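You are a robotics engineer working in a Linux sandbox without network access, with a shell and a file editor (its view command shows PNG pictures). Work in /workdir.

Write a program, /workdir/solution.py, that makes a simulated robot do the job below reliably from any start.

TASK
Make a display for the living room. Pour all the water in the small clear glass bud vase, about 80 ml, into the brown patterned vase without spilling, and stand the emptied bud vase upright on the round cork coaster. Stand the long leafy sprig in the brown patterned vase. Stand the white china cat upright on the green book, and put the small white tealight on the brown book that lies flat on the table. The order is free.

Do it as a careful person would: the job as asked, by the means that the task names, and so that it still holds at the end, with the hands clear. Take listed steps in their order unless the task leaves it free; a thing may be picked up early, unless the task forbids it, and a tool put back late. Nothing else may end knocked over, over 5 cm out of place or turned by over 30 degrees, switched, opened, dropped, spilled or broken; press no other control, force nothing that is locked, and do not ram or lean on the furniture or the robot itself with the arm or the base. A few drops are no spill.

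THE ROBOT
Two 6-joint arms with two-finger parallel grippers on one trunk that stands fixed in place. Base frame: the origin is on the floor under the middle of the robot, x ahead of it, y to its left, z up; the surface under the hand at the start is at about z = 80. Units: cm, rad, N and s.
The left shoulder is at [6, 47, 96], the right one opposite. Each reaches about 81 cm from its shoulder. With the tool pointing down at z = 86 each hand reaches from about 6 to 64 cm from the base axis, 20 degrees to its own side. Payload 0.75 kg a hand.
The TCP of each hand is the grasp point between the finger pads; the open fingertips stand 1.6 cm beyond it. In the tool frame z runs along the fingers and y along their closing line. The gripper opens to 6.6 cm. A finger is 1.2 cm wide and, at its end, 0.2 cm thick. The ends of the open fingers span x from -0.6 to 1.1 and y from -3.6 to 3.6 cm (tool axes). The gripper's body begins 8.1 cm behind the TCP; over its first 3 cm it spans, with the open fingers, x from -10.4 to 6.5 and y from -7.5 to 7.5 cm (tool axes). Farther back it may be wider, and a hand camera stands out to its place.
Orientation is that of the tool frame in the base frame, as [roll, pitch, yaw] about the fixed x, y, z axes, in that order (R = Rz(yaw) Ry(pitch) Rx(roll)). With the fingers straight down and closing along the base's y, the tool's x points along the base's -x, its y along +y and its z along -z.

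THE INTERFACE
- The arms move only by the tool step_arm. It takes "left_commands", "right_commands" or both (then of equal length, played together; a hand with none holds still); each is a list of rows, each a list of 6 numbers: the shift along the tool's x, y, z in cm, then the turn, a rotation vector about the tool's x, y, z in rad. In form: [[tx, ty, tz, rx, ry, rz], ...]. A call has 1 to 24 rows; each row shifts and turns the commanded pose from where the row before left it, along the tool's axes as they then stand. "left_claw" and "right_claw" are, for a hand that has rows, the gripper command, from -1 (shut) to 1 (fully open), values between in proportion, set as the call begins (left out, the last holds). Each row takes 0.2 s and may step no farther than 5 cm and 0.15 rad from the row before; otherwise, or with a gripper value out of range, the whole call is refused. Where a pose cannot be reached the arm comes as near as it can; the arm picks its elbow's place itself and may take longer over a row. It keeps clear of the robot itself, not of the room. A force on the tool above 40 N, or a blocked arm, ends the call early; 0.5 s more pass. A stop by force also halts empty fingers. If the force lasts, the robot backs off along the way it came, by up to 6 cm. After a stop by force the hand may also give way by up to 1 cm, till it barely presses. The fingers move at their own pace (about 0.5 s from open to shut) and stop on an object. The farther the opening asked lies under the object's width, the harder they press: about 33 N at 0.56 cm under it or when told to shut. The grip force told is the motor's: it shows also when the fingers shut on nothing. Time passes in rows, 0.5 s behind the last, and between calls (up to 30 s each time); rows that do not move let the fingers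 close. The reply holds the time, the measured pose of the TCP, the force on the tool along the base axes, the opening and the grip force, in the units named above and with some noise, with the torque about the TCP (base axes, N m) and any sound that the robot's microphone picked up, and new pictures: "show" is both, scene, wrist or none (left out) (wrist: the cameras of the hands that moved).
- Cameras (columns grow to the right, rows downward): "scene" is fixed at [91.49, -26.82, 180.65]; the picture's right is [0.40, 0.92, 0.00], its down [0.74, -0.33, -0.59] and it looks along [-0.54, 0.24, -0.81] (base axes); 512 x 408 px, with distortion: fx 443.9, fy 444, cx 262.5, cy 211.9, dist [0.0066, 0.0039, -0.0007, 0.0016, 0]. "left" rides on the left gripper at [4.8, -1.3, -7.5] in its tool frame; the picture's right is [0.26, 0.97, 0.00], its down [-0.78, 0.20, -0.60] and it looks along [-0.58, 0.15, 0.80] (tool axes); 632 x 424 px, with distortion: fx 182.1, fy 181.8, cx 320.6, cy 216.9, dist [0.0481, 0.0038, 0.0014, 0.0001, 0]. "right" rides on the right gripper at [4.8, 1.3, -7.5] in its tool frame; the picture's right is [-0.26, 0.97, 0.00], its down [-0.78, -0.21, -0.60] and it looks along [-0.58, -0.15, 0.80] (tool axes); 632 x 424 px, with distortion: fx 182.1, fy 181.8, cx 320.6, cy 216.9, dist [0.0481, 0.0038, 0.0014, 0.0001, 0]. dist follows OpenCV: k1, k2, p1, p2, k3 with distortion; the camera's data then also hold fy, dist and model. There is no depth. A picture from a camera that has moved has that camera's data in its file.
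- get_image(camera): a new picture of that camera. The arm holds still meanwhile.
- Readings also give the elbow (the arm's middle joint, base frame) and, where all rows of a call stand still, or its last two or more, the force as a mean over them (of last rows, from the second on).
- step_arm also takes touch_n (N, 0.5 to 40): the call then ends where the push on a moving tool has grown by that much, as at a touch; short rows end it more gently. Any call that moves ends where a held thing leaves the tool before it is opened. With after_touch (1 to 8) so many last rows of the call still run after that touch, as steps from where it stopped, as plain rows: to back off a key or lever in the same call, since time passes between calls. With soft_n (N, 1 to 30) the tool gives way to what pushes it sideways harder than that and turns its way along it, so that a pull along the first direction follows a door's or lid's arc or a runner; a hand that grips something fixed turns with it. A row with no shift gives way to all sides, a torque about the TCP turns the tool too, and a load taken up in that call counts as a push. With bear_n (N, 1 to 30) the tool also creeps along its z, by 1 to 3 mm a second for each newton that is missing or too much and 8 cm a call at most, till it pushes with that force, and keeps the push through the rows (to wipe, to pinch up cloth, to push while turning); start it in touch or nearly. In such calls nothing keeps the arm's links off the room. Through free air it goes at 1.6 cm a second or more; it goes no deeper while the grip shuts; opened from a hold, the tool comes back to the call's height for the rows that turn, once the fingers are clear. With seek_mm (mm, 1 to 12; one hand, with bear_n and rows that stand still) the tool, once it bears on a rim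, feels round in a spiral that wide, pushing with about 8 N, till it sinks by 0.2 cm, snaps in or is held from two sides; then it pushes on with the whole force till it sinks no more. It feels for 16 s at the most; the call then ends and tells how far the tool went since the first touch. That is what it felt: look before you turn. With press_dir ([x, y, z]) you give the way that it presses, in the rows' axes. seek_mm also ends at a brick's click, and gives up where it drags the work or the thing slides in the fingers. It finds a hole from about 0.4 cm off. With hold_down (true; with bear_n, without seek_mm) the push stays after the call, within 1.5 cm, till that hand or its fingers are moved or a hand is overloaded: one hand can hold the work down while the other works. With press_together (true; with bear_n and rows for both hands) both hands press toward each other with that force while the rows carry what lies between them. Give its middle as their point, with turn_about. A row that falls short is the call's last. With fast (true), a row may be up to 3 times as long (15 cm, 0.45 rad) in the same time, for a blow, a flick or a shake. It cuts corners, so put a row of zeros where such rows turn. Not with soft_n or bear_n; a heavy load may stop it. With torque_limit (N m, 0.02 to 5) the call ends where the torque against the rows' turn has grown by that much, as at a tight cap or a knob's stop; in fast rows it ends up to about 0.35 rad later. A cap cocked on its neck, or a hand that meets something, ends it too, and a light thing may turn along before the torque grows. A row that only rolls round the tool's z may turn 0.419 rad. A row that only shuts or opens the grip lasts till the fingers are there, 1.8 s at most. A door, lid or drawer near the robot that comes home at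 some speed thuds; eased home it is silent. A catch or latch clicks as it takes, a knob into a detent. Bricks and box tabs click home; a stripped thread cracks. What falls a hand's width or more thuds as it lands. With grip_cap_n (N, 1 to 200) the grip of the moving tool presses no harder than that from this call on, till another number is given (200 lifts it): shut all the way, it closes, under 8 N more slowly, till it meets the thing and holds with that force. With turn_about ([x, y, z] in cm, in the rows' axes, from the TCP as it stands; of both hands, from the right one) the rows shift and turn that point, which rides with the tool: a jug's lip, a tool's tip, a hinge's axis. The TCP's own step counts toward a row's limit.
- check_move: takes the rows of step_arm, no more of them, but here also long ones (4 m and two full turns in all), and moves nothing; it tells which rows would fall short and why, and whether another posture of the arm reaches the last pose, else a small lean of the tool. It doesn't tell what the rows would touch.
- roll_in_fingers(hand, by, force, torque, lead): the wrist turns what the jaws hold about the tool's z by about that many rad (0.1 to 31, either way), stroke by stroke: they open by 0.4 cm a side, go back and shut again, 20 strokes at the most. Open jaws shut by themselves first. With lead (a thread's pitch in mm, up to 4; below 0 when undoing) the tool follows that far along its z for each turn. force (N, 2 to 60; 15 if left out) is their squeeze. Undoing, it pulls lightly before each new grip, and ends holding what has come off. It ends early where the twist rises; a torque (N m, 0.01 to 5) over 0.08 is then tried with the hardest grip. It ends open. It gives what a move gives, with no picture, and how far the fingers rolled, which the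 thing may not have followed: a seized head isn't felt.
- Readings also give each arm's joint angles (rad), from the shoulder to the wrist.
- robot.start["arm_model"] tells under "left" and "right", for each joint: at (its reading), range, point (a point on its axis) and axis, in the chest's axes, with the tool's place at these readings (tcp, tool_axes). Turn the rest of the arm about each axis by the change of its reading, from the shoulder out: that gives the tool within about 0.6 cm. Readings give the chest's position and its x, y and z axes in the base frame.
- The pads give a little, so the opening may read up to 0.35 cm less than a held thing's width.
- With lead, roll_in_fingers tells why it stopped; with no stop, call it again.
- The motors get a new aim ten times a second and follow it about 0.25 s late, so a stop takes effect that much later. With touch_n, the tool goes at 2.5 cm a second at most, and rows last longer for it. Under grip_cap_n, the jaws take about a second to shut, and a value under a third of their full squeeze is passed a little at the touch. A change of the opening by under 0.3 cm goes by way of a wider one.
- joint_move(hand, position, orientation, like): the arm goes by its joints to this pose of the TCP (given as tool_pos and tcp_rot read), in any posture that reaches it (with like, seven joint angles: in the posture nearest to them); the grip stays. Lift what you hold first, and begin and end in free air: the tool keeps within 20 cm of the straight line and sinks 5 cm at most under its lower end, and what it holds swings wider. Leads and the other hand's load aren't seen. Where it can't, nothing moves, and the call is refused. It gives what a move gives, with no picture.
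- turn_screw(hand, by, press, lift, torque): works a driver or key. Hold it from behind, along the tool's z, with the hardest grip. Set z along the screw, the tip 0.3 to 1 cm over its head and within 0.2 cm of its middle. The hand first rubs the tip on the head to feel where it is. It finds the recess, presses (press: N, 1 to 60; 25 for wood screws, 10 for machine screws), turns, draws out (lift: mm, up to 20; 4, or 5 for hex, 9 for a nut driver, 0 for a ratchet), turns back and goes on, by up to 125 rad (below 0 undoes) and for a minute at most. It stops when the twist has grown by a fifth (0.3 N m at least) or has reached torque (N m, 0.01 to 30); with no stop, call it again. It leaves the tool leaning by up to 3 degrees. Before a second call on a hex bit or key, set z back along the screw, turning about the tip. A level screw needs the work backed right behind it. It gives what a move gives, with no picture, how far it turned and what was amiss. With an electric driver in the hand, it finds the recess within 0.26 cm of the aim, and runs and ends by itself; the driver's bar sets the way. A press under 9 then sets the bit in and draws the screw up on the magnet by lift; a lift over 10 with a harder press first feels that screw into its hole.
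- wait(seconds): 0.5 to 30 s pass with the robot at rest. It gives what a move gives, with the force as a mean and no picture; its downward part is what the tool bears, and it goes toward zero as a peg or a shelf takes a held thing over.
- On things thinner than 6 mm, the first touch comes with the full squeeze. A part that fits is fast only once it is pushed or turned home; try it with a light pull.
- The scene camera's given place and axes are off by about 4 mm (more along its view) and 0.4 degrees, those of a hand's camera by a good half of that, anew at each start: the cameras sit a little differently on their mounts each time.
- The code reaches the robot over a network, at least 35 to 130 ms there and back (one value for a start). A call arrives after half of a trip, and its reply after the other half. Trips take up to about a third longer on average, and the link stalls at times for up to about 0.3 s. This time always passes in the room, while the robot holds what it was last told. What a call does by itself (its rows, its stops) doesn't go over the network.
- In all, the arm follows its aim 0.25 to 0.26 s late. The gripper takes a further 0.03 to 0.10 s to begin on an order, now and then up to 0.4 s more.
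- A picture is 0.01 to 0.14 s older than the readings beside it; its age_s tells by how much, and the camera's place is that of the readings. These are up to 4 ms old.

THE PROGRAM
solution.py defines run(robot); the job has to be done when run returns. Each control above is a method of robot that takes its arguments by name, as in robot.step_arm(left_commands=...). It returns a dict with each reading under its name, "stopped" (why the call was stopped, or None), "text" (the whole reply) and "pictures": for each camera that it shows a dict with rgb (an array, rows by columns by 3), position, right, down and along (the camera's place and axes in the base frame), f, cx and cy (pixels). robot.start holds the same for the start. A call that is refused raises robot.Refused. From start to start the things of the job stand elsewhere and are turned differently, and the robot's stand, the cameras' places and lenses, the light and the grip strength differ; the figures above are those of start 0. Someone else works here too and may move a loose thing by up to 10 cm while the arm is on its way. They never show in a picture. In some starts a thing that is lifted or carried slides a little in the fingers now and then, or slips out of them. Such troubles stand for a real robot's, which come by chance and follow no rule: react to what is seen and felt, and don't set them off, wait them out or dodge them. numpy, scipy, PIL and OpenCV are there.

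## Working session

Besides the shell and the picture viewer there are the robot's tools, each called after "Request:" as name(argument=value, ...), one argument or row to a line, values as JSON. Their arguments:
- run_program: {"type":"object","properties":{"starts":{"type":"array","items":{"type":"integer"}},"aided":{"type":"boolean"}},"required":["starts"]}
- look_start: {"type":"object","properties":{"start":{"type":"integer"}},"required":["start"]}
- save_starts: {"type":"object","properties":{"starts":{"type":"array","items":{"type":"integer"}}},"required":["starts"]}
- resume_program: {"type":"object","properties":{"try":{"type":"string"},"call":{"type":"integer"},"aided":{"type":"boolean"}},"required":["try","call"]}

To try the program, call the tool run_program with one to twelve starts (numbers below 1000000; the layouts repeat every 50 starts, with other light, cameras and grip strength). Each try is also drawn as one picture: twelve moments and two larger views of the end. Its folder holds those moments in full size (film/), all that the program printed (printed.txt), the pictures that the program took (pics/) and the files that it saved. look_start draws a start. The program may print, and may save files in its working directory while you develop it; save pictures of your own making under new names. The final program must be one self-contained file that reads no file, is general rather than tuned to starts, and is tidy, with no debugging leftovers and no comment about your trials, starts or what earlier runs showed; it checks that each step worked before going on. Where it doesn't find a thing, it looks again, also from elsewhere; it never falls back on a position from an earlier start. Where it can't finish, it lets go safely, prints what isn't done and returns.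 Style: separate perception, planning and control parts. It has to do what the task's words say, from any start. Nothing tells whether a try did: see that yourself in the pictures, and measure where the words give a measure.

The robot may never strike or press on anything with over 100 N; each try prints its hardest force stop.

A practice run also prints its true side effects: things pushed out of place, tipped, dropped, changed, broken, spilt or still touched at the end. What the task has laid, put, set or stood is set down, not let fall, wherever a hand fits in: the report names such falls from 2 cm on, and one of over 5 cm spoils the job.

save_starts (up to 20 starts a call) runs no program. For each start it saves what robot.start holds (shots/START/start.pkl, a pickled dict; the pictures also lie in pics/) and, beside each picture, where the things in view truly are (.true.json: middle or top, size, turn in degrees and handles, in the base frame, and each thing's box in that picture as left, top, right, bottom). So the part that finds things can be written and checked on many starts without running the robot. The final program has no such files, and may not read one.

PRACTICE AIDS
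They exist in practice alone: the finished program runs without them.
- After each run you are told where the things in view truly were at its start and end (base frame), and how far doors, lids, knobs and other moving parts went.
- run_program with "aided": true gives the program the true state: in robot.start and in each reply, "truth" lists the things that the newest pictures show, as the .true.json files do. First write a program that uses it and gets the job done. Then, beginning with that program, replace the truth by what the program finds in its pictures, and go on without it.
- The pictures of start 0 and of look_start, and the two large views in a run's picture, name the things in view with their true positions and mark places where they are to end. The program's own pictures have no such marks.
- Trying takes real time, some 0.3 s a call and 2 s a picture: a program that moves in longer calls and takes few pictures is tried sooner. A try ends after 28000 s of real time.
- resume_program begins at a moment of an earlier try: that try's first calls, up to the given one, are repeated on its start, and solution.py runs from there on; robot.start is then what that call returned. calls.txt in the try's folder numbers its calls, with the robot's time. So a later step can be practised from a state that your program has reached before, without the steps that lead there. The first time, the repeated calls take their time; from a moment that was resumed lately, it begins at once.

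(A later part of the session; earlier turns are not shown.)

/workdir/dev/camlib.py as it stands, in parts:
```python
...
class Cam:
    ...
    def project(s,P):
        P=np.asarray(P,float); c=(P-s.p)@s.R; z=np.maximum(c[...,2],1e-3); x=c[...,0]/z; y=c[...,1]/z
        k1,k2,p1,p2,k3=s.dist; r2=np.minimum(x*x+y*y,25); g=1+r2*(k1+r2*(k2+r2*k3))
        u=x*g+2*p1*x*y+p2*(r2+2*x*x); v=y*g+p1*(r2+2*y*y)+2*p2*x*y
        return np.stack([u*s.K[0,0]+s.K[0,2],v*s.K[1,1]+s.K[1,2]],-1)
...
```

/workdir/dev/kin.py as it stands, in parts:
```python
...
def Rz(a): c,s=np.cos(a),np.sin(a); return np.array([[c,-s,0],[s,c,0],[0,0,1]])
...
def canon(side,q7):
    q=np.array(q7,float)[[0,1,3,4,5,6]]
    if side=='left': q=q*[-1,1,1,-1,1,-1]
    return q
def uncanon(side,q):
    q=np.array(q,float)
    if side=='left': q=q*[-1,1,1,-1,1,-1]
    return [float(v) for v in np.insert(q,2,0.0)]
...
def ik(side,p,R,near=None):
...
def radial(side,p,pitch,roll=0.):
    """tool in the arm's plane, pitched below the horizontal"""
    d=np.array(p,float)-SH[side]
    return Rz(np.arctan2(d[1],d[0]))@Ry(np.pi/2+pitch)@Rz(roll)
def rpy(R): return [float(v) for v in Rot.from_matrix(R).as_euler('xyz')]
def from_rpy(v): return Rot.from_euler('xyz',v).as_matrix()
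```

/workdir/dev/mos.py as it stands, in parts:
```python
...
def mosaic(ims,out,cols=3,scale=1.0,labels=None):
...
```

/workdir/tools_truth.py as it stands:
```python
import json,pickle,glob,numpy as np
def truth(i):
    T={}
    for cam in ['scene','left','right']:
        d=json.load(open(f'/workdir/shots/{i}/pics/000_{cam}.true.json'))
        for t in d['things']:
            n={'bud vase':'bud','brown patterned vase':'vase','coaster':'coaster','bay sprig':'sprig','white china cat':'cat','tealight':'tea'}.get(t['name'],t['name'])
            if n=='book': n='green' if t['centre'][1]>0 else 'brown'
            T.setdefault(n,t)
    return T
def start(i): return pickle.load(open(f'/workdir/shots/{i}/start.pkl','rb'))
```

View /workdir/view/a.png

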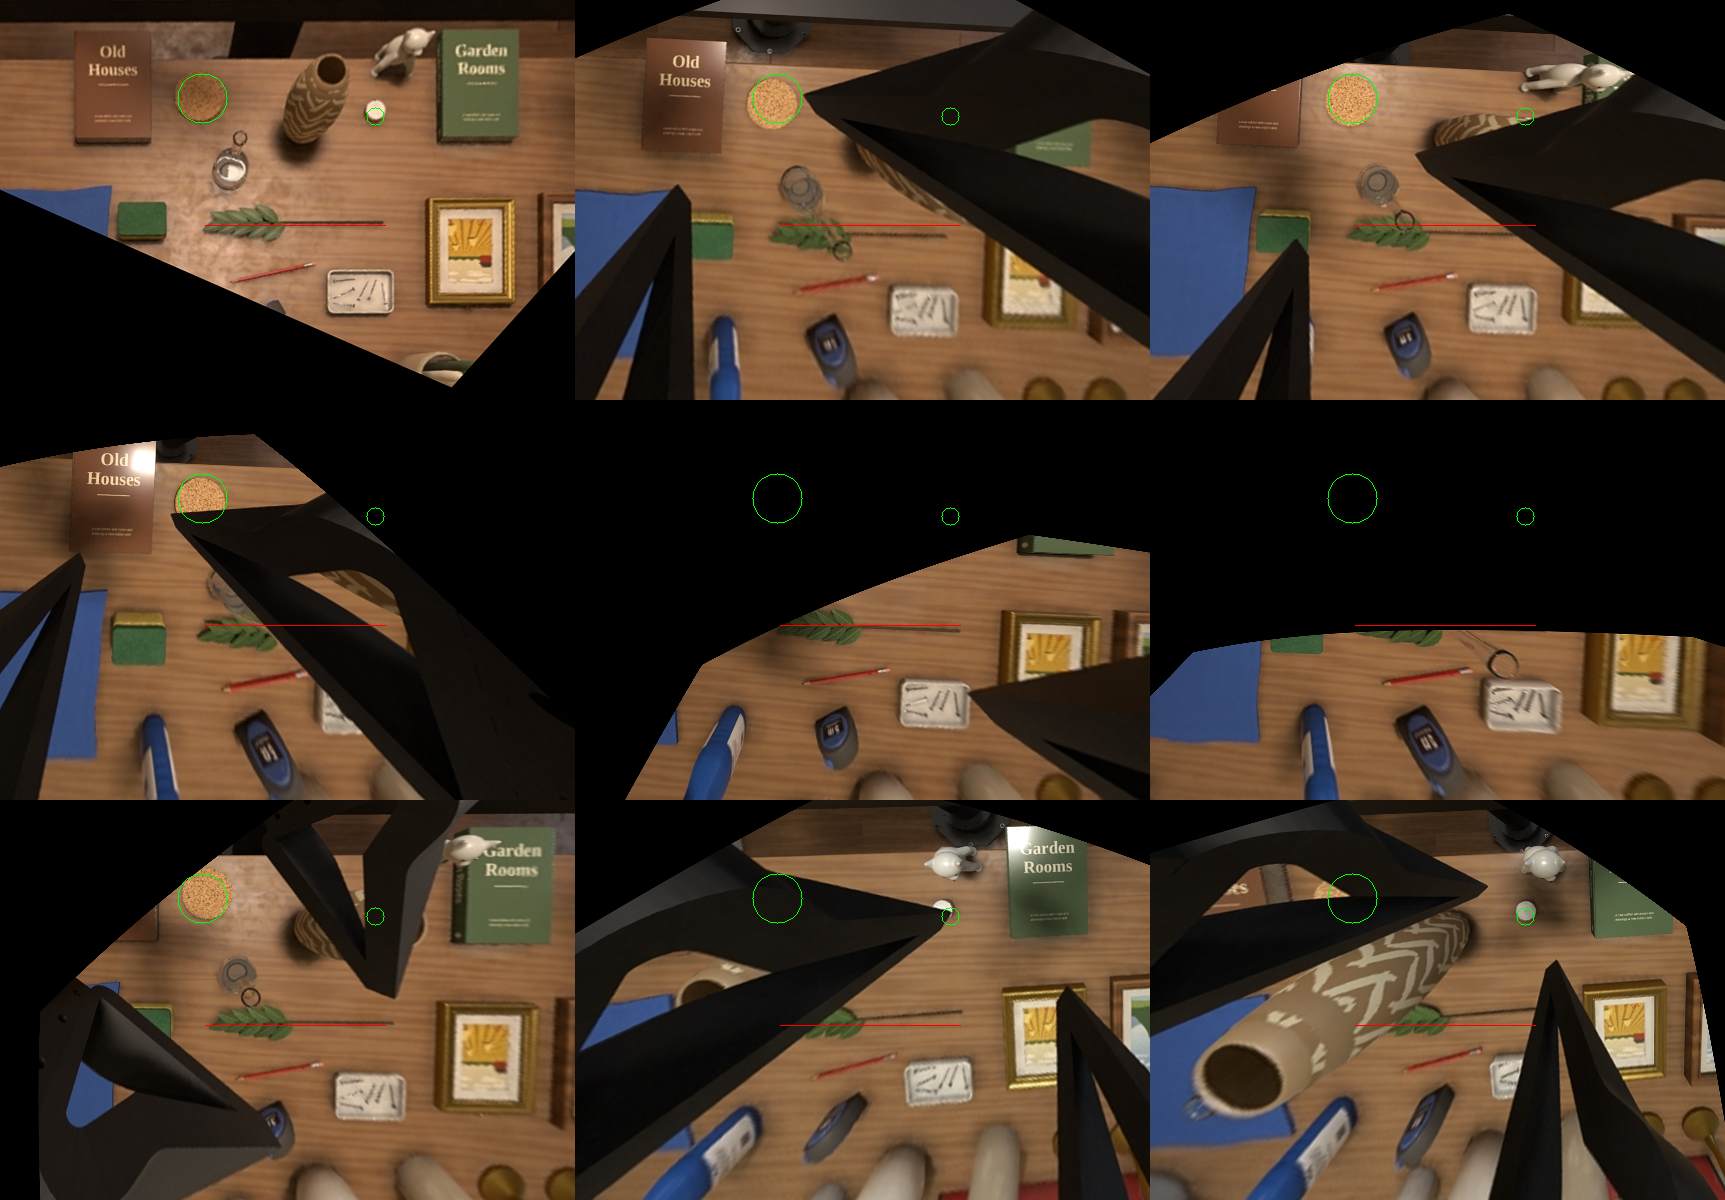

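```bash
cd /workdir; python3 -c "
import sys; sys.path.insert(0,'dev')
from camlib import *; from mos import mosaic; import pickle,glob
from tools_truth import *
out=[]
for s in ['left','right']:
    ims=np.array([start(i)['pictures'][s]['rgb'] for i in range(38)]).astype(float)
    out.append(np.clip(np.percentile(ims,80,axis=0)*1.5,0,255).astype(np.uint8)[...,::-1])
    print([ (start(i)['pictures'][s]['cx'],start(i)['pictures'][s]['f'],list(start(i)['pictures'][s]['dist'][:2])) for i in range(3)])
    for i in range(4):
        st=start(i); c=Cam(st['pictures'][s]); R=Rot.from_euler('xyz',st[s+'_tcp_rot']).as_matrix()
        print(np.round(R.T@(c.p-st[s+'_tool_pos']),2),np.round(R.T@c.R,3).T.tolist())
mosaic(out,'view/a.png',2,1.4)
"
```

```text
[(320.6, 182.1, [np.float64(0.0481), np.float64(0.0038)]), (320.6, 182.1, [np.float64(0.0481), np.float64(0.0038)]), (320.6, 182.1, [np.float64(0.0481), np.float64(0.0038)])]
[ 4.73 -1.21 -7.48] [[0.254, 0.967, -0.001], [-0.776, 0.204, -0.596], [-0.577, 0.153, 0.803]]
[ 4.78 -1.33 -7.5 ] [[0.257, 0.966, 0.002], [-0.776, 0.207, -0.596], [-0.576, 0.152, 0.803]]
[ 4.73 -1.19 -7.51] [[0.255, 0.967, 0.001], [-0.775, 0.205, -0.597], [-0.578, 0.152, 0.802]]
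[ 4.88 -1.25 -7.49] [[0.256, 0.967, -0.001], [-0.774, 0.205, -0.599], [-0.578, 0.154, 0.801]]
[(320.6, 182.1, [np.float64(0.0481), np.float64(0.0038)]), (320.6, 182.1, [np.float64(0.0481), np.float64(0.0038)]), (320.6, 182.1, [np.float64(0.0481), np.float64(0.0038)])]
[ 4.73  1.28 -7.46] [[-0.258, 0.966, -0.0], [-0.776, -0.207, -0.596], [-0.576, -0.154, 0.803]]
[ 4.81  1.22 -7.48] [[-0.255, 0.967, 0.002], [-0.776, -0.204, -0.597], [-0.577, -0.153, 0.802]]
[ 4.74  1.32 -7.5 ] [[-0.257, 0.967, -0.001], [-0.775, -0.207, -0.597], [-0.578, -0.152, 0.802]]
[ 4.8   1.32 -7.47] [[-0.256, 0.967, -0.002], [-0.775, -0.206, -0.597], [-0.578, -0.151, 0.802]]
```

View /workdir/view/a.png

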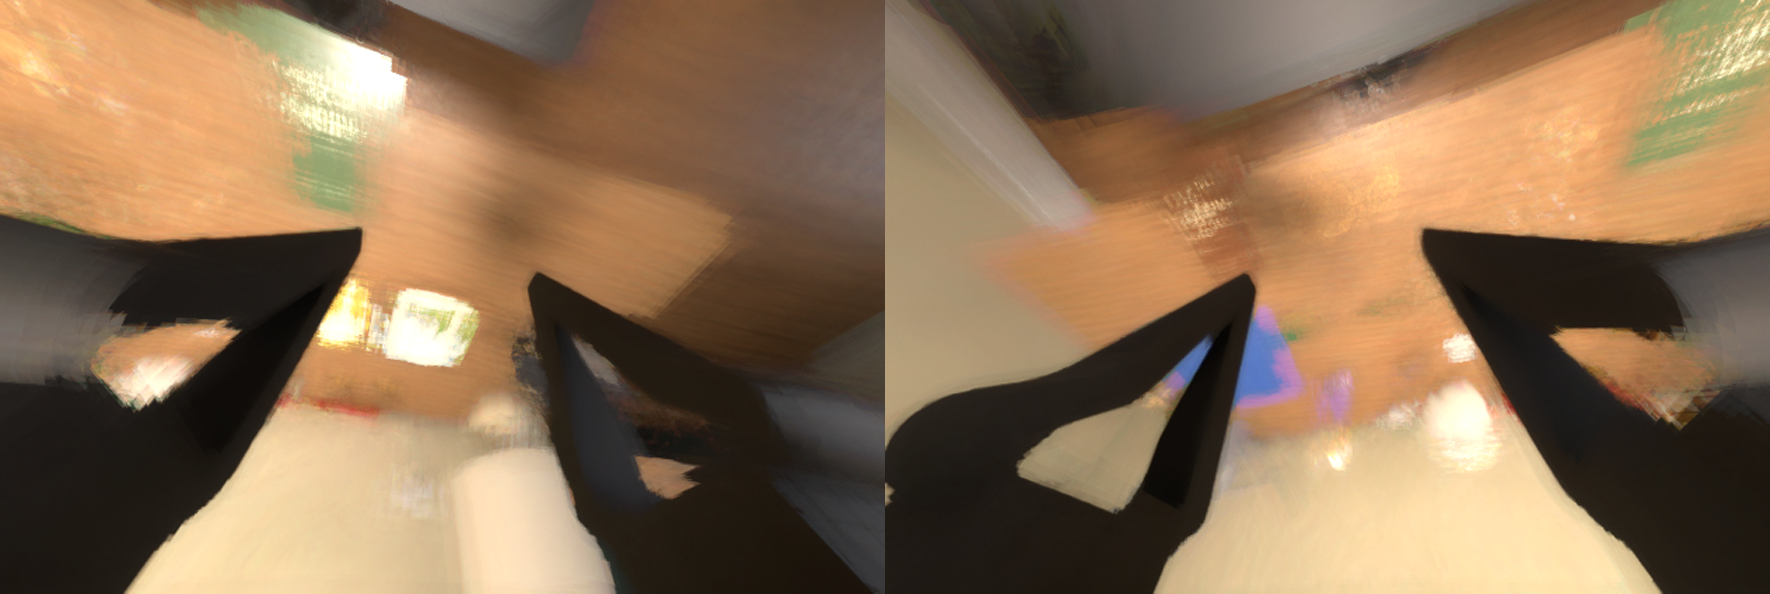

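```bash
cd /workdir; cat > dev/reg.py <<'EOF'
import numpy as np, cv2, copy
from scipy.spatial.transform import Rotation as Rot
from camlib import Cam
def finger_mask(side):
    m=np.ones((424,632),np.uint8)
    L=np.array([[258,190],[268,203],[250,300],[225,385],[205,424],[0,424],[0,305],[20,285],[90,268]])
    R=np.array([[376,157],[632,160],[632,424],[520,424],[455,345],[378,185]])
    for P in (L,R):
        P=P.copy()
        if side=='left': P[:,0]=641-P[:,0]; P[P[:,0]<=10,0]=0
        cv2.fillPoly(m,[P],0)
    return cv2.erode(m,np.ones((7,7),np.uint8))
def moved(c,d,about):
    c2=copy.copy(c); dR=Rot.from_rotvec(d[3:]).as_matrix(); c2.R=dR@c.R; c2.p=about+dR@(c.p-about)+d[:3]; return c2
def nblur(I,m,s):
    return cv2.GaussianBlur(I*m[...,None],(0,0),s)/(cv2.GaussianBlur(m,(0,0),s)[...,None]+1e-4)
def rect(c,P,mask):
    uv=c.project(P).astype(np.float32)
    I=cv2.remap(np.log(c.rgb.astype(np.float32)+12),uv[...,0],uv[...,1],cv2.INTER_LINEAR)
    m=cv2.remap(mask,uv[...,0],uv[...,1],cv2.INTER_NEAREST).astype(np.float32)
    m*=((P-c.p)@c.R[:,2]>1)
    return I,m
def feat(I,m,s):
    F=nblur(I,m,s)-nblur(I,m,s*3.0)
    g=F.mean(-1,keepdims=True); F=g+(F-g)*2
    e=np.sqrt(nblur((F*F).mean(-1,keepdims=True).repeat(3,-1),m,s*4)+0.012**2)
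    return F/e*m[...,None]
def grid(res,books):
    X,Y=np.meshgrid(np.arange(20,100,res),np.arange(-75,65,res),indexing='ij'); Z=np.full_like(X,80.)
    ok=X>books[0][0]-7.8
    for b in books:
        k=(abs(X-b[0])<10.5)&(abs(Y-b[1])<7.5); Z[k]=82.4
        k2=(abs(X-b[0])<12)&(abs(Y-b[1])<9); k3=(abs(X-b[0])<10.)&(abs(Y-b[1])<7.)
        ok=(ok&~k2)|k3
    return np.stack([X,Y,Z],-1),ok.astype(np.float32)
def jac(c,P,about):
    """ground displacement of what a pixel sees, per camera change"""
    v=P-c.p; u=P-about
    J=np.zeros(P.shape[:-1]+(3,6)); J[...,[0,1,2],[0,1,2]]=1
    J[...,0,4]=u[...,2];J[...,0,5]=-u[...,1];J[...,1,3]=-u[...,2];J[...,1,5]=u[...,0];J[...,2,3]=u[...,1];J[...,2,4]=-u[...,0]
    return J[...,:2,:]-(v[...,:2]/v[...,2:])[...,None]*J[...,2:3,:]
def register(ref,refmask,c,mask,about,books,dbg=None,coarse=True):
    c0=c
    if coarse:
        res=0.5; P,ok=grid(res,books)
        A,ma=rect(ref,P,refmask); B,mb=rect(c,P,mask); ma*=ok
        mb*=(np.linalg.norm(P-c.p,axis=-1)<2.6*(c.p[2]-80))
        A=feat(A,ma,1.0); B=feat(B,mb,1.0); S=14; W=8
        Ap=cv2.copyMakeBorder(A,S,S,S,S,0); maps=[];pts=[]
        for i in range(W,A.shape[0]-W,6):
            for j in range(W,A.shape[1]-W,6):
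                if mb[i-W:i+W,j-W:j+W].mean()<0.7 or ma[i-W:i+W,j-W:j+W].mean()<0.3: continue
                T=B[i-W:i+W+1,j-W:j+W+1]
                r=cv2.matchTemplate(Ap[i-W:i+W+1+2*S,j-W:j+W+1+2*S],T,cv2.TM_CCORR)/T.size
                maps.append(np.maximum(r,0)**2); pts.append(P[i,j])
        if len(maps)<3: return None
        maps=np.array(maps); J=jac(c,np.array(pts),about)/res
        rng=np.random.default_rng(0); mu=np.zeros(6); sd=np.array([.6,.6,.6,.05,.05,.05]); C=np.diag(sd)
        for it in range(6):
            D=mu+rng.normal(size=(4000 if it==0 else 1000,6))@C.T
            d=np.clip(np.rint(np.einsum('nab,kb->kna',J,D)).astype(int)+S,0,2*S)
            sc=maps[np.arange(len(maps))[None],d[...,0],d[...,1]].mean(1)
            e=D[np.argsort(-sc)[:40]]; mu=e[:10].mean(0); C=np.linalg.cholesky(np.cov(e.T)+np.diag(sd*0.05)**2)
        c=moved(c,mu,about)
    for res,s,n in ((0.5,1.0,4),(0.25,1.2,6)):
        P,ok=grid(res,books); A0,ma=rect(ref,P,refmask); ma*=ok
        for it in range(n):
            B,mb=rect(c,P,mask); mb*=(np.linalg.norm(P-c.p,axis=-1)<2.6*(c.p[2]-80)); m=ma*mb
            A=feat(A0,m,s); B=feat(B,m,s); w=2.0/res
            bl=lambda x:cv2.GaussianBlur(x,(0,0),w)
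            ncc=bl((A*B).sum(-1))/np.sqrt(bl((A*A).sum(-1))*bl((B*B).sum(-1))+1e-3)
            wt=np.clip(ncc-0.3,0,1)**2/(1.1-ncc)*cv2.erode(m,np.ones((5,5)))
            gx,gy=np.gradient((A+B)/2,res,axis=(0,1)); k=wt>0.01
            J=jac(c,P[k],about); gx,gy,r,w_=gx[k],gy[k],(B-A)[k],wt[k]
            G=gx[...,None]*J[:,None,0]+gy[...,None]*J[:,None,1]
            Gw=(G*w_[:,None,None]).reshape(-1,6); H=Gw.T@G.reshape(-1,6)*res**2; b=Gw.T@r.ravel()*res**2
            d=np.linalg.solve(H+np.diag([1,1,1,100,100,100]),b); c=moved(c,d,about)
    dR=c.R@c0.R.T
    d=np.r_[c.p-about-dR@(c0.p-about),Rot.from_matrix(dR).as_rotvec()]
    if dbg is not None: dbg.append(np.clip(np.dstack([A.mean(-1)*50+128,B.mean(-1)*50+128,wt*100]),0,255).astype(np.uint8))
    return d,H,float((ncc*m).sum()/m.sum()),c
EOF
cat > dev/t1.py <<'EOF'
import sys,time; sys.path.insert(0,'/workdir/dev')
from reg import *; from mos import mosaic; import pickle; from kin import *
np.set_printoptions(precision=2,suppress=True,linewidth=200)
L=pickle.load(open('/workdir/runs/003_start0/log.pkl','rb'))
ref=Cam(L[0][1]['pictures']['scene']); rm=np.ones(ref.rgb.shape[:2],np.uint8)
books=[(33.5,35.2),(33.5,-36.8)]; dbg=[]
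for tag,r in [(('right',),L[0][1]),(('left',),L[0][1])]+L[1:]:
    s=tag[0]; c=Cam(r['pictures'][s]); p=np.array(r[s+'_tool_pos']); t=time.time()
    o=register(ref,rm,c,finger_mask(s),p,books,dbg)
    if o is None: print(s,'none'); continue
    d,H,q,c2=o; R=from_rpy(r[s+'_tcp_rot']); qq=canon(s,r[s+'_joint angles'])
    sd=np.sqrt(np.diag(np.linalg.inv(H+1e-6*np.eye(6))))*3
    A=Rz(qq[0])
    print(s[0],np.degrees(qq).round(),'dp',A.T@d[:3],'dr',np.degrees(A.T@d[3:]),'tool',np.degrees(R.T@d[3:]),'q %.2f'%q,'sd',sd[:3].max().round(2),round(time.time()-t,1))
mosaic(dbg,'/workdir/view/a.png',4,0.8)
EOF
python3 dev/t1.py
```

```text
r [ 60.  19.  36.   0. 126.  59.] dp [-0.67  0.06 -0.2 ] dr [ 0.84 -0.48  3.28] tool [-0.83  0.46 -3.29] q 0.49 sd 0.19 0.9
l [ -0. -17.  81.   0. 116.  -0.] dp [-0.63 -0.44  0.09] dr [ 3.62 -2.15 -0.83] tool [-3.62 -2.16  0.8 ] q 0.53 sd 0.37 0.8
r [ 36.  -8.  84.   0. 107.   0.] dp [-0.57 -0.06 -0.21] dr [ 1.33 -0.3   3.  ] tool [-1.23 -0.3  -3.05] q 0.49 sd 0.25 0.9
r [ 35.  19.  53.  -0. 108.  -0.] dp [-0.44 -0.41 -0.18] dr [1.78 0.12 2.99] tool [-1.75  0.12 -3.01] q 0.41 sd 0.3 0.8
r [ 23.  -6. 110.   0.  78.   0.] dp [-0.47 -0.15 -0.22] dr [ 1.16 -0.29  2.43] tool [-1.08 -0.29 -2.47] q 0.56 sd 0.2 0.7
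r [ 23.  -6. 110.   0.  77.  89.] dp [-0.33 -0.41 -0.17] dr [ 1.01 -0.07  2.51] tool [-0.08  0.93 -2.54] q 0.64 sd 0.24 0.6
r [ 23.  -6. 110.   0.  77. -90.] dp [-0.7  -0.25 -0.28] dr [1.36 0.07 2.47] tool [-0.08 -1.28 -2.51] q 0.36 sd 0.27 0.7
r [37. 37. 37.  0. 78. -0.] dp [-0.26 -0.24  0.16] dr [0.12 0.57 2.69] tool [-1.39  0.56 -2.3 ] q 0.46 sd 0.37 0.7
r [ 24. -16. 124.  -0.  14.   0.] dp [-0.11  1.36  0.14] dr [-2.75  0.03 -0.62] tool [ 1.99  0.02 -1.99] q 0.28 sd 5.17 0.6
right none
r [ 39.  -6. 118.  -0. -11.  91.] dp [-1.07 -0.69  0.61] dr [-1.84 -0.36 -0.16] tool [-0.37 -0.51 -1.78] q 0.39 sd 1.05 0.7
r [ 39.  -6. 118.   1. -11. -91.] dp [-1.17 -1.07  0.87] dr [-1.26  0.65  0.22] tool [-0.65  0.02 -1.28] q 0.41 sd 1.23 0.6
r [ 39.  -6. 109.   1.   9. 169.] dp [ 0.06 -0.64  0.17] dr [-1.46  0.99  0.61] tool [ 0.19 -0.97 -1.58] q 0.51 sd 0.16 1.0
r [  5. -19.  94.   0. 107.   0.] dp [ 0.21 -0.19 -0.06] dr [0.96 0.5  2.93] tool [-0.86  0.5  -2.96] q 0.62 sd 0.34 0.7
l [-32.  -7.  91.   0.  97.   0.] dp [ 0.36 -0.99 -0.1 ] dr [ 4.33 -1.96 -1.83] tool [-4.33 -1.95  1.82] q 0.57 sd 0.16 0.8
l [-47.   8.  91.  -0.  81.  -0.] dp [ 1.08 -0.32  0.17] dr [ 2.5  -1.1  -2.25] tool [-2.51 -1.1   2.23] q 0.37 sd 0.39 0.7
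l [-28.  -4. 119.  -0.  68.   0.] dp [ 0.3  -0.86  0.05] dr [ 3.63 -1.45 -3.56] tool [-3.75 -1.43  3.44] q 0.55 sd 0.16 0.7
l [-28.  -5. 119.   0.  68.  89.] dp [ 0.33 -1.03 -0.03] dr [ 3.68 -2.03 -3.75] tool [-2.07  3.77  3.64] q 0.49 sd 0.19 0.6
l [-36.  17.  69.  -0.  65.   0.] dp [ 0.11  0.01 -0.4 ] dr [ 3.53 -1.81 -2.05] tool [-2.11 -1.81  3.5 ] q 0.37 sd 0.5 0.8
```

```bash
cd /workdir; cat > dev/exp2.py <<'EOF'
import pickle,time,os
LOG=[]
def pose(r,s): return np.array(r[s+'_tool_pos']),from_rpy(r[s+'_tcp_rot'])
def run(robot):
    LOG.append(('start',robot.start))
    rng=np.random.default_rng(1)
    for s,sg in (('right',-1),('left',1)):
        P=[]
        while len(P)<22:
            pit=rng.uniform(0,90); roll=rng.uniform(-170,170)
            p=np.array([rng.uniform(28,62),sg*rng.uniform(-8,42),rng.uniform(106,112) if pit>55 else rng.uniform(113,117)])
            R=radial(s,p,np.radians(pit),np.radians(roll))
            if pit>50 and rng.random()<0.5: R=Rot.from_rotvec(rng.normal(size=3)*0.25).as_matrix()@R
            q=ik(s,p,R)
            if q is None or abs(q[3])>1.2: continue
            cam=p+R@[4.8,0,-7.5]; d=R@[-.3,0,.95]
            if d[2]>-0.45: continue
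            h=cam+d*(80-cam[2])/d[2]
            if not(35<h[0]<75 and abs(h[1])<45): continue
            P.append((p,R,q))
        P.sort(key=lambda a:a[2][5])
        P=P+[P[-4],P[-2],P[-4],P[-6],P[-4]]
        for p,R,q in P:
            try: r=robot.joint_move(hand=s,position=list(p),orientation=rpy(R),like=uncanon(s,q))
            except robot.Refused as e: print('refused',e); continue
            r=robot.step_arm(**{s+'_commands':[[0]*6]},show='wrist')
            LOG.append(((s,p,R),r))
        p=np.array([30,sg*47,112.]); R=radial(s,p,0.1,0); q=ik(s,p,R)
        p=np.array([48,sg*47,118.]); R=radial(s,p,0.0,0); q=ik(s,p,R)
        robot.joint_move(hand=s,position=list(p),orientation=rpy(R),like=uncanon(s,q))
        for c in (1,0.5,0,-0.4,-0.8,-1,1):
            r=robot.step_arm(**{s+'_commands':[[0]*6]*3,s+'_claw':c},show='wrist' if s=='left' else 'both')
            print(c,r[s+'_opening'],r[s+'_grip_force'])
            LOG.append((('claw',s,c),r))
        p=np.array([30,sg*47,118.]); R=radial(s,p,1.5,0); q=ik(s,p,R)
        robot.joint_move(hand=s,position=list(p),orientation=rpy(R),like=uncanon(s,q))
    pickle.dump(LOG,open('log.pkl','wb'))
EOF
cat dev/kin.py dev/exp2.py > solution.py
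```

```text
(no output)
```

Request:
run_program(
  starts=[0,2,3,5],
  aided=true,
)

```text
start 0: the program ran to its end; ended at 168 s after 126 calls; force stops 0; side effects: none; picture: runs/004_start0/film.png
truly, at the start (base frame, cm): bud vase middle [50.2, -13.7, 87.5], turned -172.0 degrees; brown patterned vase middle [41.2, 0.6, 89.5], turned 103.0 degrees; coaster middle [34.8, -19.6, 80.3], turned -23.0 degrees; bay sprig middle [60.1, -1.0, 80.5], turned 0.0 degrees; white china cat middle [28.9, 18.7, 85.1], turned 89.0 degrees; book middle [33.5, 35.2, 81.2], turned -180.0 degrees; tealight middle [38.2, 15.1, 80.8], turned -89.0 degrees; book middle [33.5, -36.8, 81.2], turned -180.0 degrees
truly, at the end (base frame, cm): bud vase middle [50.2, -13.7, 87.5], turned -172.0 degrees; brown patterned vase middle [41.2, 0.6, 89.5], turned 103.0 degrees; coaster middle [34.8, -19.6, 80.3], turned -23.0 degrees; bay sprig middle [60.1, -1.0, 80.5], turned 0.0 degrees; white china cat middle [28.9, 18.7, 85.1], turned 89.0 degrees; book middle [33.5, 35.2, 81.2], turned -180.0 degrees; tealight middle [38.2, 15.1, 80.8], turned -89.0 degrees; book middle [33.5, -36.8, 81.2], turned -180.0 degrees
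truly, parts that move: water mister trigger turns from 0 (shut) to 20 (open) degrees: -0 at the start, -0 to -0 on the way, -0 at the end; third table drawer slides from 0 (shut) to 340 (open) mm: 0 at the start, 0 to 0 on the way, 0 at the end
1 6.59 0.0
0.5 5.02 0.0
0 3.31 0.1
-0.4 1.99 0.0
-0.8 0.58 0.0
-1 0.0 26.0
1 6.6 0.1
1 6.6 0.0
0.5 5.02 0.1
0 3.32 0.2
-0.4 2.0 0.0
-0.8 0.59 0.1
-1 0.0 26.1
1 6.59 0.1

start 2: the program ran to its end; ended at 160 s after 126 calls; force stops 0; side effects: none; picture: runs/004_start2/film.png
truly, at the start (base frame, cm): bud vase middle [46.9, -32.4, 87.5], turned -106.0 degrees; brown patterned vase middle [49.3, -14.3, 89.5], turned -101.0 degrees; coaster middle [34.3, -15.3, 80.3], turned 100.0 degrees; bay sprig middle [60.1, -11.0, 80.5], turned 0.0 degrees; white china cat middle [40.6, 8.3, 85.1], turned -130.0 degrees; book middle [33.5, 25.3, 81.2], turned -180.0 degrees; tealight middle [37.2, -2.7, 80.8], turned -174.0 degrees; book middle [33.5, -46.7, 81.2], turned -180.0 degrees
truly, at the end (base frame, cm): bud vase middle [46.9, -32.4, 87.5], turned -106.0 degrees; brown patterned vase middle [49.3, -14.3, 89.5], turned -101.0 degrees; coaster middle [34.3, -15.3, 80.3], turned 100.0 degrees; bay sprig middle [60.1, -11.0, 80.5], turned 0.0 degrees; white china cat middle [40.6, 8.3, 85.1], turned -130.0 degrees; book middle [33.5, 25.3, 81.2], turned -180.0 degrees; tealight middle [37.2, -2.7, 80.8], turned -174.0 degrees; book middle [33.5, -46.7, 81.2], turned -180.0 degrees
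truly, parts that move: third table drawer slides from 0 (shut) to 340 (open) mm: 0 at the start, 0 to 0 on the way, 0 at the end; water mister trigger turns from 0 (shut) to 20 (open) degrees: -0 at the start, -0 to -0 on the way, -0 at the end; radio tuning knob turns from 0 (shut) to 270 (open) degrees: 0 at the start, 0 to 0 on the way, 0 at the end; second table drawer slides from 0 (shut) to 340 (open) mm: 0 at the start, 0 to 0 on the way, 0 at the end
1 6.6 0.0
0.5 4.99 0.2
0 3.3 0.1
-0.4 2.0 0.0
-0.8 0.64 0.0
-1 0.0 15.5
1 6.57 0.1
1 6.61 0.0
0.5 5.02 0.1
0 3.27 0.1
-0.4 1.99 0.1
-0.8 0.59 0.0
-1 0.0 16.0
1 6.58 0.1

start 3: the program ran to its end; ended at 164 s after 126 calls; force stops 0; side effects: none; picture: runs/004_start3/film.png
truly, at the start (base frame, cm): bud vase middle [50.2, -24.4, 87.5], turned 139.0 degrees; brown patterned vase middle [48.4, -3.2, 89.5], turned 38.0 degrees; coaster middle [32.5, -22.0, 80.3], turned -60.0 degrees; bay sprig middle [60.1, -11.0, 80.5], turned 0.0 degrees; white china cat middle [32.0, 9.9, 85.1], turned -1.0 degrees; book middle [33.5, 25.3, 81.2], turned -180.0 degrees; tealight middle [37.1, 1.1, 80.8], turned -101.0 degrees; book middle [33.5, -46.7, 81.2], turned -180.0 degrees
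truly, at the end (base frame, cm): bud vase middle [50.2, -24.4, 87.5], turned 139.0 degrees; brown patterned vase middle [48.4, -3.2, 89.5], turned 38.0 degrees; coaster middle [32.5, -22.0, 80.3], turned -60.0 degrees; bay sprig middle [60.1, -11.0, 80.5], turned 0.0 degrees; white china cat middle [32.0, 9.9, 85.1], turned -1.0 degrees; book middle [33.5, 25.3, 81.2], turned -180.0 degrees; tealight middle [37.1, 1.1, 80.8], turned -101.0 degrees; book middle [33.5, -46.7, 81.2], turned -180.0 degrees
truly, parts that move: third table drawer slides from 0 (shut) to 340 (open) mm: 0 at the start, 0 to 0 on the way, 0 at the end; water mister trigger turns from 0 (shut) to 20 (open) degrees: -0 at the start, -0 to -0 on the way, -0 at the end; radio tuning knob turns from 0 (shut) to 270 (open) degrees: 0 at the start, 0 to 0 on the way, 0 at the end; second table drawer slides from 0 (shut) to 340 (open) mm: 0 at the start, 0 to 0 on the way, 0 at the end
1 6.6 0.2
0.5 5.01 0.0
0 3.3 0.2
-0.4 2.0 0.1
-0.8 0.61 0.1
-1 0.0 24.7
1 6.6 0.0
1 6.59 0.2
0.5 5.01 0.0
0 3.31 0.1
-0.4 2.0 0.0
-0.8 0.6 0.0
-1 0.0 24.3
1 6.6 0.0

start 5: the program ran to its end; ended at 162 s after 126 calls; force stops 0; side effects: none; picture: runs/004_start5/film.png
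truly, at the start (base frame, cm): bud vase middle [55.4, -23.1, 87.5], turned 35.0 degrees; brown patterned vase middle [49.2, -4.1, 89.5], turned 57.0 degrees; coaster middle [39.4, -23.0, 80.3], turned 167.0 degrees; bay sprig middle [65.1, -6.0, 80.5], turned 0.0 degrees; white china cat middle [36.2, 9.0, 85.1], turned 29.0 degrees; book middle [38.5, 30.2, 81.2], turned -180.0 degrees; tealight middle [38.2, -5.9, 80.8], turned 43.0 degrees; book middle [38.5, -41.8, 81.2], turned -180.0 degrees
truly, at the end (base frame, cm): bud vase middle [55.4, -23.1, 87.5], turned 35.0 degrees; brown patterned vase middle [49.2, -4.1, 89.5], turned 57.0 degrees; coaster middle [39.4, -23.0, 80.3], turned 167.0 degrees; bay sprig middle [65.1, -6.0, 80.5], turned 0.0 degrees; white china cat middle [36.2, 9.0, 85.1], turned 29.0 degrees; book middle [38.5, 30.2, 81.2], turned -180.0 degrees; tealight middle [38.2, -5.9, 80.8], turned 43.0 degrees; book middle [38.5, -41.8, 81.2], turned -180.0 degrees
truly, parts that move: third table drawer slides from 0 (shut) to 340 (open) mm: 0 at the start, 0 to 0 on the way, 0 at the end; water mister trigger turns from 0 (shut) to 20 (open) degrees: -0 at the start, -0 to -0 on the way, -0 at the end; second table drawer slides from 0 (shut) to 340 (open) mm: 0 at the start, 0 to 0 on the way, 0 at the end
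1 6.58 0.0
0.5 5.01 0.0
0 3.31 0.0
-0.4 1.97 0.1
-0.8 0.6 0.1
-1 0.0 21.3
1 6.58 0.0
1 6.63 0.1
0.5 5.0 0.0
0 3.29 0.1
-0.4 1.99 0.0
-0.8 0.6 0.1
-1 0.0 21.4
1 6.56 0.1
```

```bash
cd /workdir; cat > dev/t2.py <<'EOF'
import sys,time; sys.path.insert(0,'/workdir/dev'); sys.path.insert(0,'/workdir')
from reg import *; import pickle; from kin import *
from tools_truth import truth
cv2.setNumThreads(1)
for st in map(int,sys.argv[1:]):
    L=pickle.load(open(f'/workdir/runs/004_start{st}/log.pkl','rb'))
    ref=Cam(L[0][1]['pictures']['scene']); rm=np.ones(ref.rgb.shape[:2],np.uint8)
    T=truth(st); books=[T['green']['centre'][:2],T['brown']['centre'][:2]]; out=[]
    for tag,r in [(('right',),L[0][1]),(('left',),L[0][1])]+L[1:]:
        s=tag[0]
        if s=='claw': continue
        c=Cam(r['pictures'][s]); p=np.array(r[s+'_tool_pos'])
        o=register(ref,rm,c,finger_mask(s),p,books)
        if o is None: continue
        d,H,q,c2=o
        out.append(dict(s=s,q=canon(s,r[s+'_joint angles']),p=p,R=from_rpy(r[s+'_tcp_rot']),d=d,H=H,qual=q,cmd=tag[1:]))
    pickle.dump(out,open(f'/workdir/dev/reg{st}.pkl','wb'))
EOF
export OMP_NUM_THREADS=1 OPENBLAS_NUM_THREADS=1; python3 dev/t2.py 0 2 & python3 dev/t2.py 3 5; wait
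cat > dev/t3.py <<'EOF'
import sys; sys.path.insert(0,'/workdir/dev')
from kin import *; import pickle
np.set_printoptions(precision=2,suppress=True,linewidth=200)
O=pickle.load(open(f'/workdir/dev/reg{sys.argv[1]}.pkl','rb'))
for o in sorted(O,key=lambda o:o['s']):
    A=Rz(o['q'][0]); d=o['d']; sd=np.sqrt(np.diag(np.linalg.inv(o['H']+1e-6*np.eye(6))))*3
    print(o['s'][0],' '.join('%4d'%v for v in np.degrees(o['q'])),'| dp',' '.join('%5.2f'%v for v in A.T@d[:3]),'| dr',' '.join('%5.1f'%v for v in np.degrees(A.T@d[3:])),'| q %.2f sd %.2f'%(o['qual'],sd[:3].max()))
EOF
python3 dev/t3.py 2
```

```text
l    0  -16   80    0  116    0 | dp -1.22  0.24  0.88 | dr  -0.8   1.8  -0.1 | q 0.51 sd 0.35
l  -21   -2   86    0   58 -145 | dp  0.29  1.71 -0.34 | dr  -2.1   3.6   0.4 | q 0.52 sd 0.18
l  -21  -12   95    0   53 -136 | dp  0.43  1.81 -0.24 | dr  -2.2   3.7   0.4 | q 0.51 sd 0.23
l  -21   36   39    0   85 -132 | dp -0.51  1.31 -0.08 | dr  -1.4   2.5   0.0 | q 0.62 sd 0.11
l  -26   11   81    0   61 -125 | dp -0.51  1.16 -0.18 | dr  -1.4   2.8   0.3 | q 0.54 sd 0.16
l  -21   11   66    0   92  -99 | dp  0.63  1.34  0.08 | dr  -2.4   4.3   0.4 | q 0.61 sd 0.23
l  -18  -19  110    0   78  -94 | dp  0.25 -0.05  0.57 | dr  -0.6   3.8   0.8 | q 0.61 sd 0.40
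l  -60   -9   97    0   41  -80 | dp -0.65  0.29  0.41 | dr  -1.0   2.3   0.4 | q 0.35 sd 0.31
l  -17  -10  105  -26   67  -55 | dp  0.48  0.99  1.91 | dr  -2.5   4.9   0.3 | q 0.43 sd 0.37
l  -55    1   88    0   68  -48 | dp -0.91  0.06  0.63 | dr  -1.1   2.2   0.3 | q 0.49 sd 0.11
l  -49   -6   88    0   58   -1 | dp -2.04  1.31 -0.82 | dr  -1.5   1.1   0.0 | q 0.33 sd 0.29
l  -39   -6   89    0   83   71 | dp -2.43  1.02 -0.88 | dr  -1.4   0.2   0.3 | q 0.31 sd 0.38
l  -12    1   88  -19   70   83 | dp -0.29  1.59 -0.13 | dr  -1.8   3.1   0.1 | q 0.39 sd 0.19
l  -12    6   77    0   71   88 | dp -0.27  1.85 -0.49 | dr  -2.1   3.6   0.6 | q 0.36 sd 0.28
l  -39  -10   98    0   46   97 | dp -1.04  0.90 -0.06 | dr  -0.8   1.7   0.3 | q 0.39 sd 0.31
l  -37   -9   95    0   69  103 | dp -1.01  0.78  0.37 | dr  -0.9   1.9   0.2 | q 0.46 sd 0.17
l  -38  -44  141   42   32  107 | dp -0.93  1.86  0.17 | dr  -2.0   2.6   2.3 | q 0.37 sd 0.17
l  -32   -7   95    8   68  111 | dp -0.41  1.86  0.05 | dr  -2.4   3.3   0.8 | q 0.45 sd 0.17
l  -49   -4   97    0   33  121 | dp -0.84  1.01 -0.05 | dr  -0.8   1.7   0.4 | q 0.41 sd 0.25
l   -8    8   72    0   87  140 | dp  0.11  1.46 -0.17 | dr  -1.6   3.5   0.4 | q 0.46 sd 0.14
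l  -62    6   77    0   49  143 | dp -0.91  0.90  0.16 | dr  -0.7   1.7   0.2 | q 0.46 sd 0.26
l  -63   20   66   19   66  160 | dp -0.78  0.65  0.48 | dr  -0.8   1.9   0.8 | q 0.47 sd 0.13
l  -48    4   83    0   38  165 | dp -0.75  0.86  0.25 | dr  -0.7   1.7   0.3 | q 0.37 sd 0.18
l   -7    8   72    0   87  141 | dp  0.07  1.46 -0.18 | dr  -1.6   3.5   0.4 | q 0.46 sd 0.14
l  -63   20   65   19   66  160 | dp -0.77  0.65  0.47 | dr  -0.9   1.9   0.8 | q 0.48 sd 0.13
l   -7   10   72    0   87  141 | dp  0.06  1.47 -0.21 | dr  -1.6   3.5   0.4 | q 0.46 sd 0.14
l  -32   -6   94    8   68  111 | dp -0.42  1.83  0.02 | dr  -2.5   3.2   0.8 | q 0.45 sd 0.17
l   -8    8   72    0   87  140 | dp  0.10  1.47 -0.17 | dr  -1.6   3.5   0.3 | q 0.46 sd 0.14
r   48    2   60    0  118   48 | dp -0.64  0.26  0.18 | dr   2.9  -0.2   2.5 | q 0.49 sd 0.18
r   38   28   50    0   94 -156 | dp -0.29  0.38  0.22 | dr   3.2  -0.1   1.5 | q 0.51 sd 0.20
r   50   37   39    0   47 -150 | dp  0.34  0.09 -0.15 | dr   2.5   0.3   1.2 | q 0.60 sd 0.14
r   17   18   65   15   67 -138 | dp -0.01  0.01  0.55 | dr   2.9  -0.5   1.0 | q 0.44 sd 0.14
r   20   -4   89    0   53 -130 | dp -0.16 -0.18  0.18 | dr   2.7  -0.2   0.8 | q 0.47 sd 0.15
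r   42  -18  106    0   46 -126 | dp  0.84 -0.32  0.59 | dr   2.9   1.2   1.2 | q 0.45 sd 0.17
r   47   44   24   -5   82 -118 | dp  0.63  0.14 -0.26 | dr   3.2   0.9   2.3 | q 0.63 sd 0.10
r   43    0   94    0   24 -110 | dp  0.76 -0.56  0.46 | dr   2.5   1.0   0.2 | q 0.56 sd 0.15
r   42   38   35    0   63  -86 | dp  0.85 -0.03 -0.28 | dr   3.0   0.7   1.8 | q 0.62 sd 0.18
r   52    9   74    0   63  -81 | dp  0.32 -0.11  0.14 | dr   3.5   0.4   1.1 | q 0.61 sd 0.14
r   30   30   47    0   83  -69 | dp  0.80  0.03  0.00 | dr   3.2   1.0   1.8 | q 0.50 sd 0.15
r   53    4   86    0   69  -55 | dp -0.23  0.30  0.31 | dr   3.0  -0.1   0.9 | q 0.50 sd 0.13
r   69   23   66  -22   56  -54 | dp  0.10 -0.16 -0.62 | dr   3.6  -0.1   0.6 | q 0.58 sd 0.15
r   39   30   44    0   83  -47 | dp  0.89 -0.18 -0.04 | dr   3.4   1.0   2.2 | q 0.50 sd 0.19
r   29  -13  106   -8   63   29 | dp -0.00 -0.17  0.04 | dr   3.1   1.0   0.8 | q 0.32 sd 0.32
r   23  -13  100    0   80   31 | dp -0.08  0.21  0.00 | dr   3.0   0.4   1.2 | q 0.42 sd 0.26
r   57   -8   97   -4   64   50 | dp -0.58  0.07  0.12 | dr   2.8  -0.1   0.8 | q 0.46 sd 0.16
r   17   -9   98    0   67   52 | dp -0.30 -0.03 -0.03 | dr   2.6  -0.3   0.8 | q 0.45 sd 0.35
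r   24   35   33  -15   99   53 | dp -0.47 -0.23 -0.12 | dr   2.8  -0.0   2.1 | q 0.50 sd 0.69
r   12    4   81    0   77   88 | dp -0.16 -0.00 -0.06 | dr   2.9   0.1   1.1 | q 0.52 sd 0.51
r   54  -22  115    0   31   88 | dp  0.31 -1.31  1.10 | dr   3.5   1.4   0.9 | q 0.35 sd 0.26
r   34   39   32  -10   83  140 | dp -0.23  0.11 -0.16 | dr   2.7   0.3   1.8 | q 0.55 sd 0.15
r   15  -40  119    0   58  153 | dp -0.19  0.08  0.03 | dr   2.6  -0.0   1.2 | q 0.45 sd 0.19
r   12    2   82    0   77   88 | dp -0.16  0.06 -0.08 | dr   2.8   0.2   1.2 | q 0.52 sd 0.55
r   34   40   31  -10   84  140 | dp -0.20  0.06 -0.18 | dr   2.8   0.3   1.8 | q 0.55 sd 0.14
r   12    4   81    0   77   88 | dp -0.15  0.07 -0.11 | dr   2.8   0.2   1.2 | q 0.51 sd 0.52
r   17   -9   98    0   67   52 | dp -0.29 -0.01 -0.03 | dr   2.6  -0.3   0.8 | q 0.45 sd 0.35
r   12    2   82    0   77   87 | dp -0.17  0.04 -0.10 | dr   2.8   0.1   1.2 | q 0.52 sd 0.54
```

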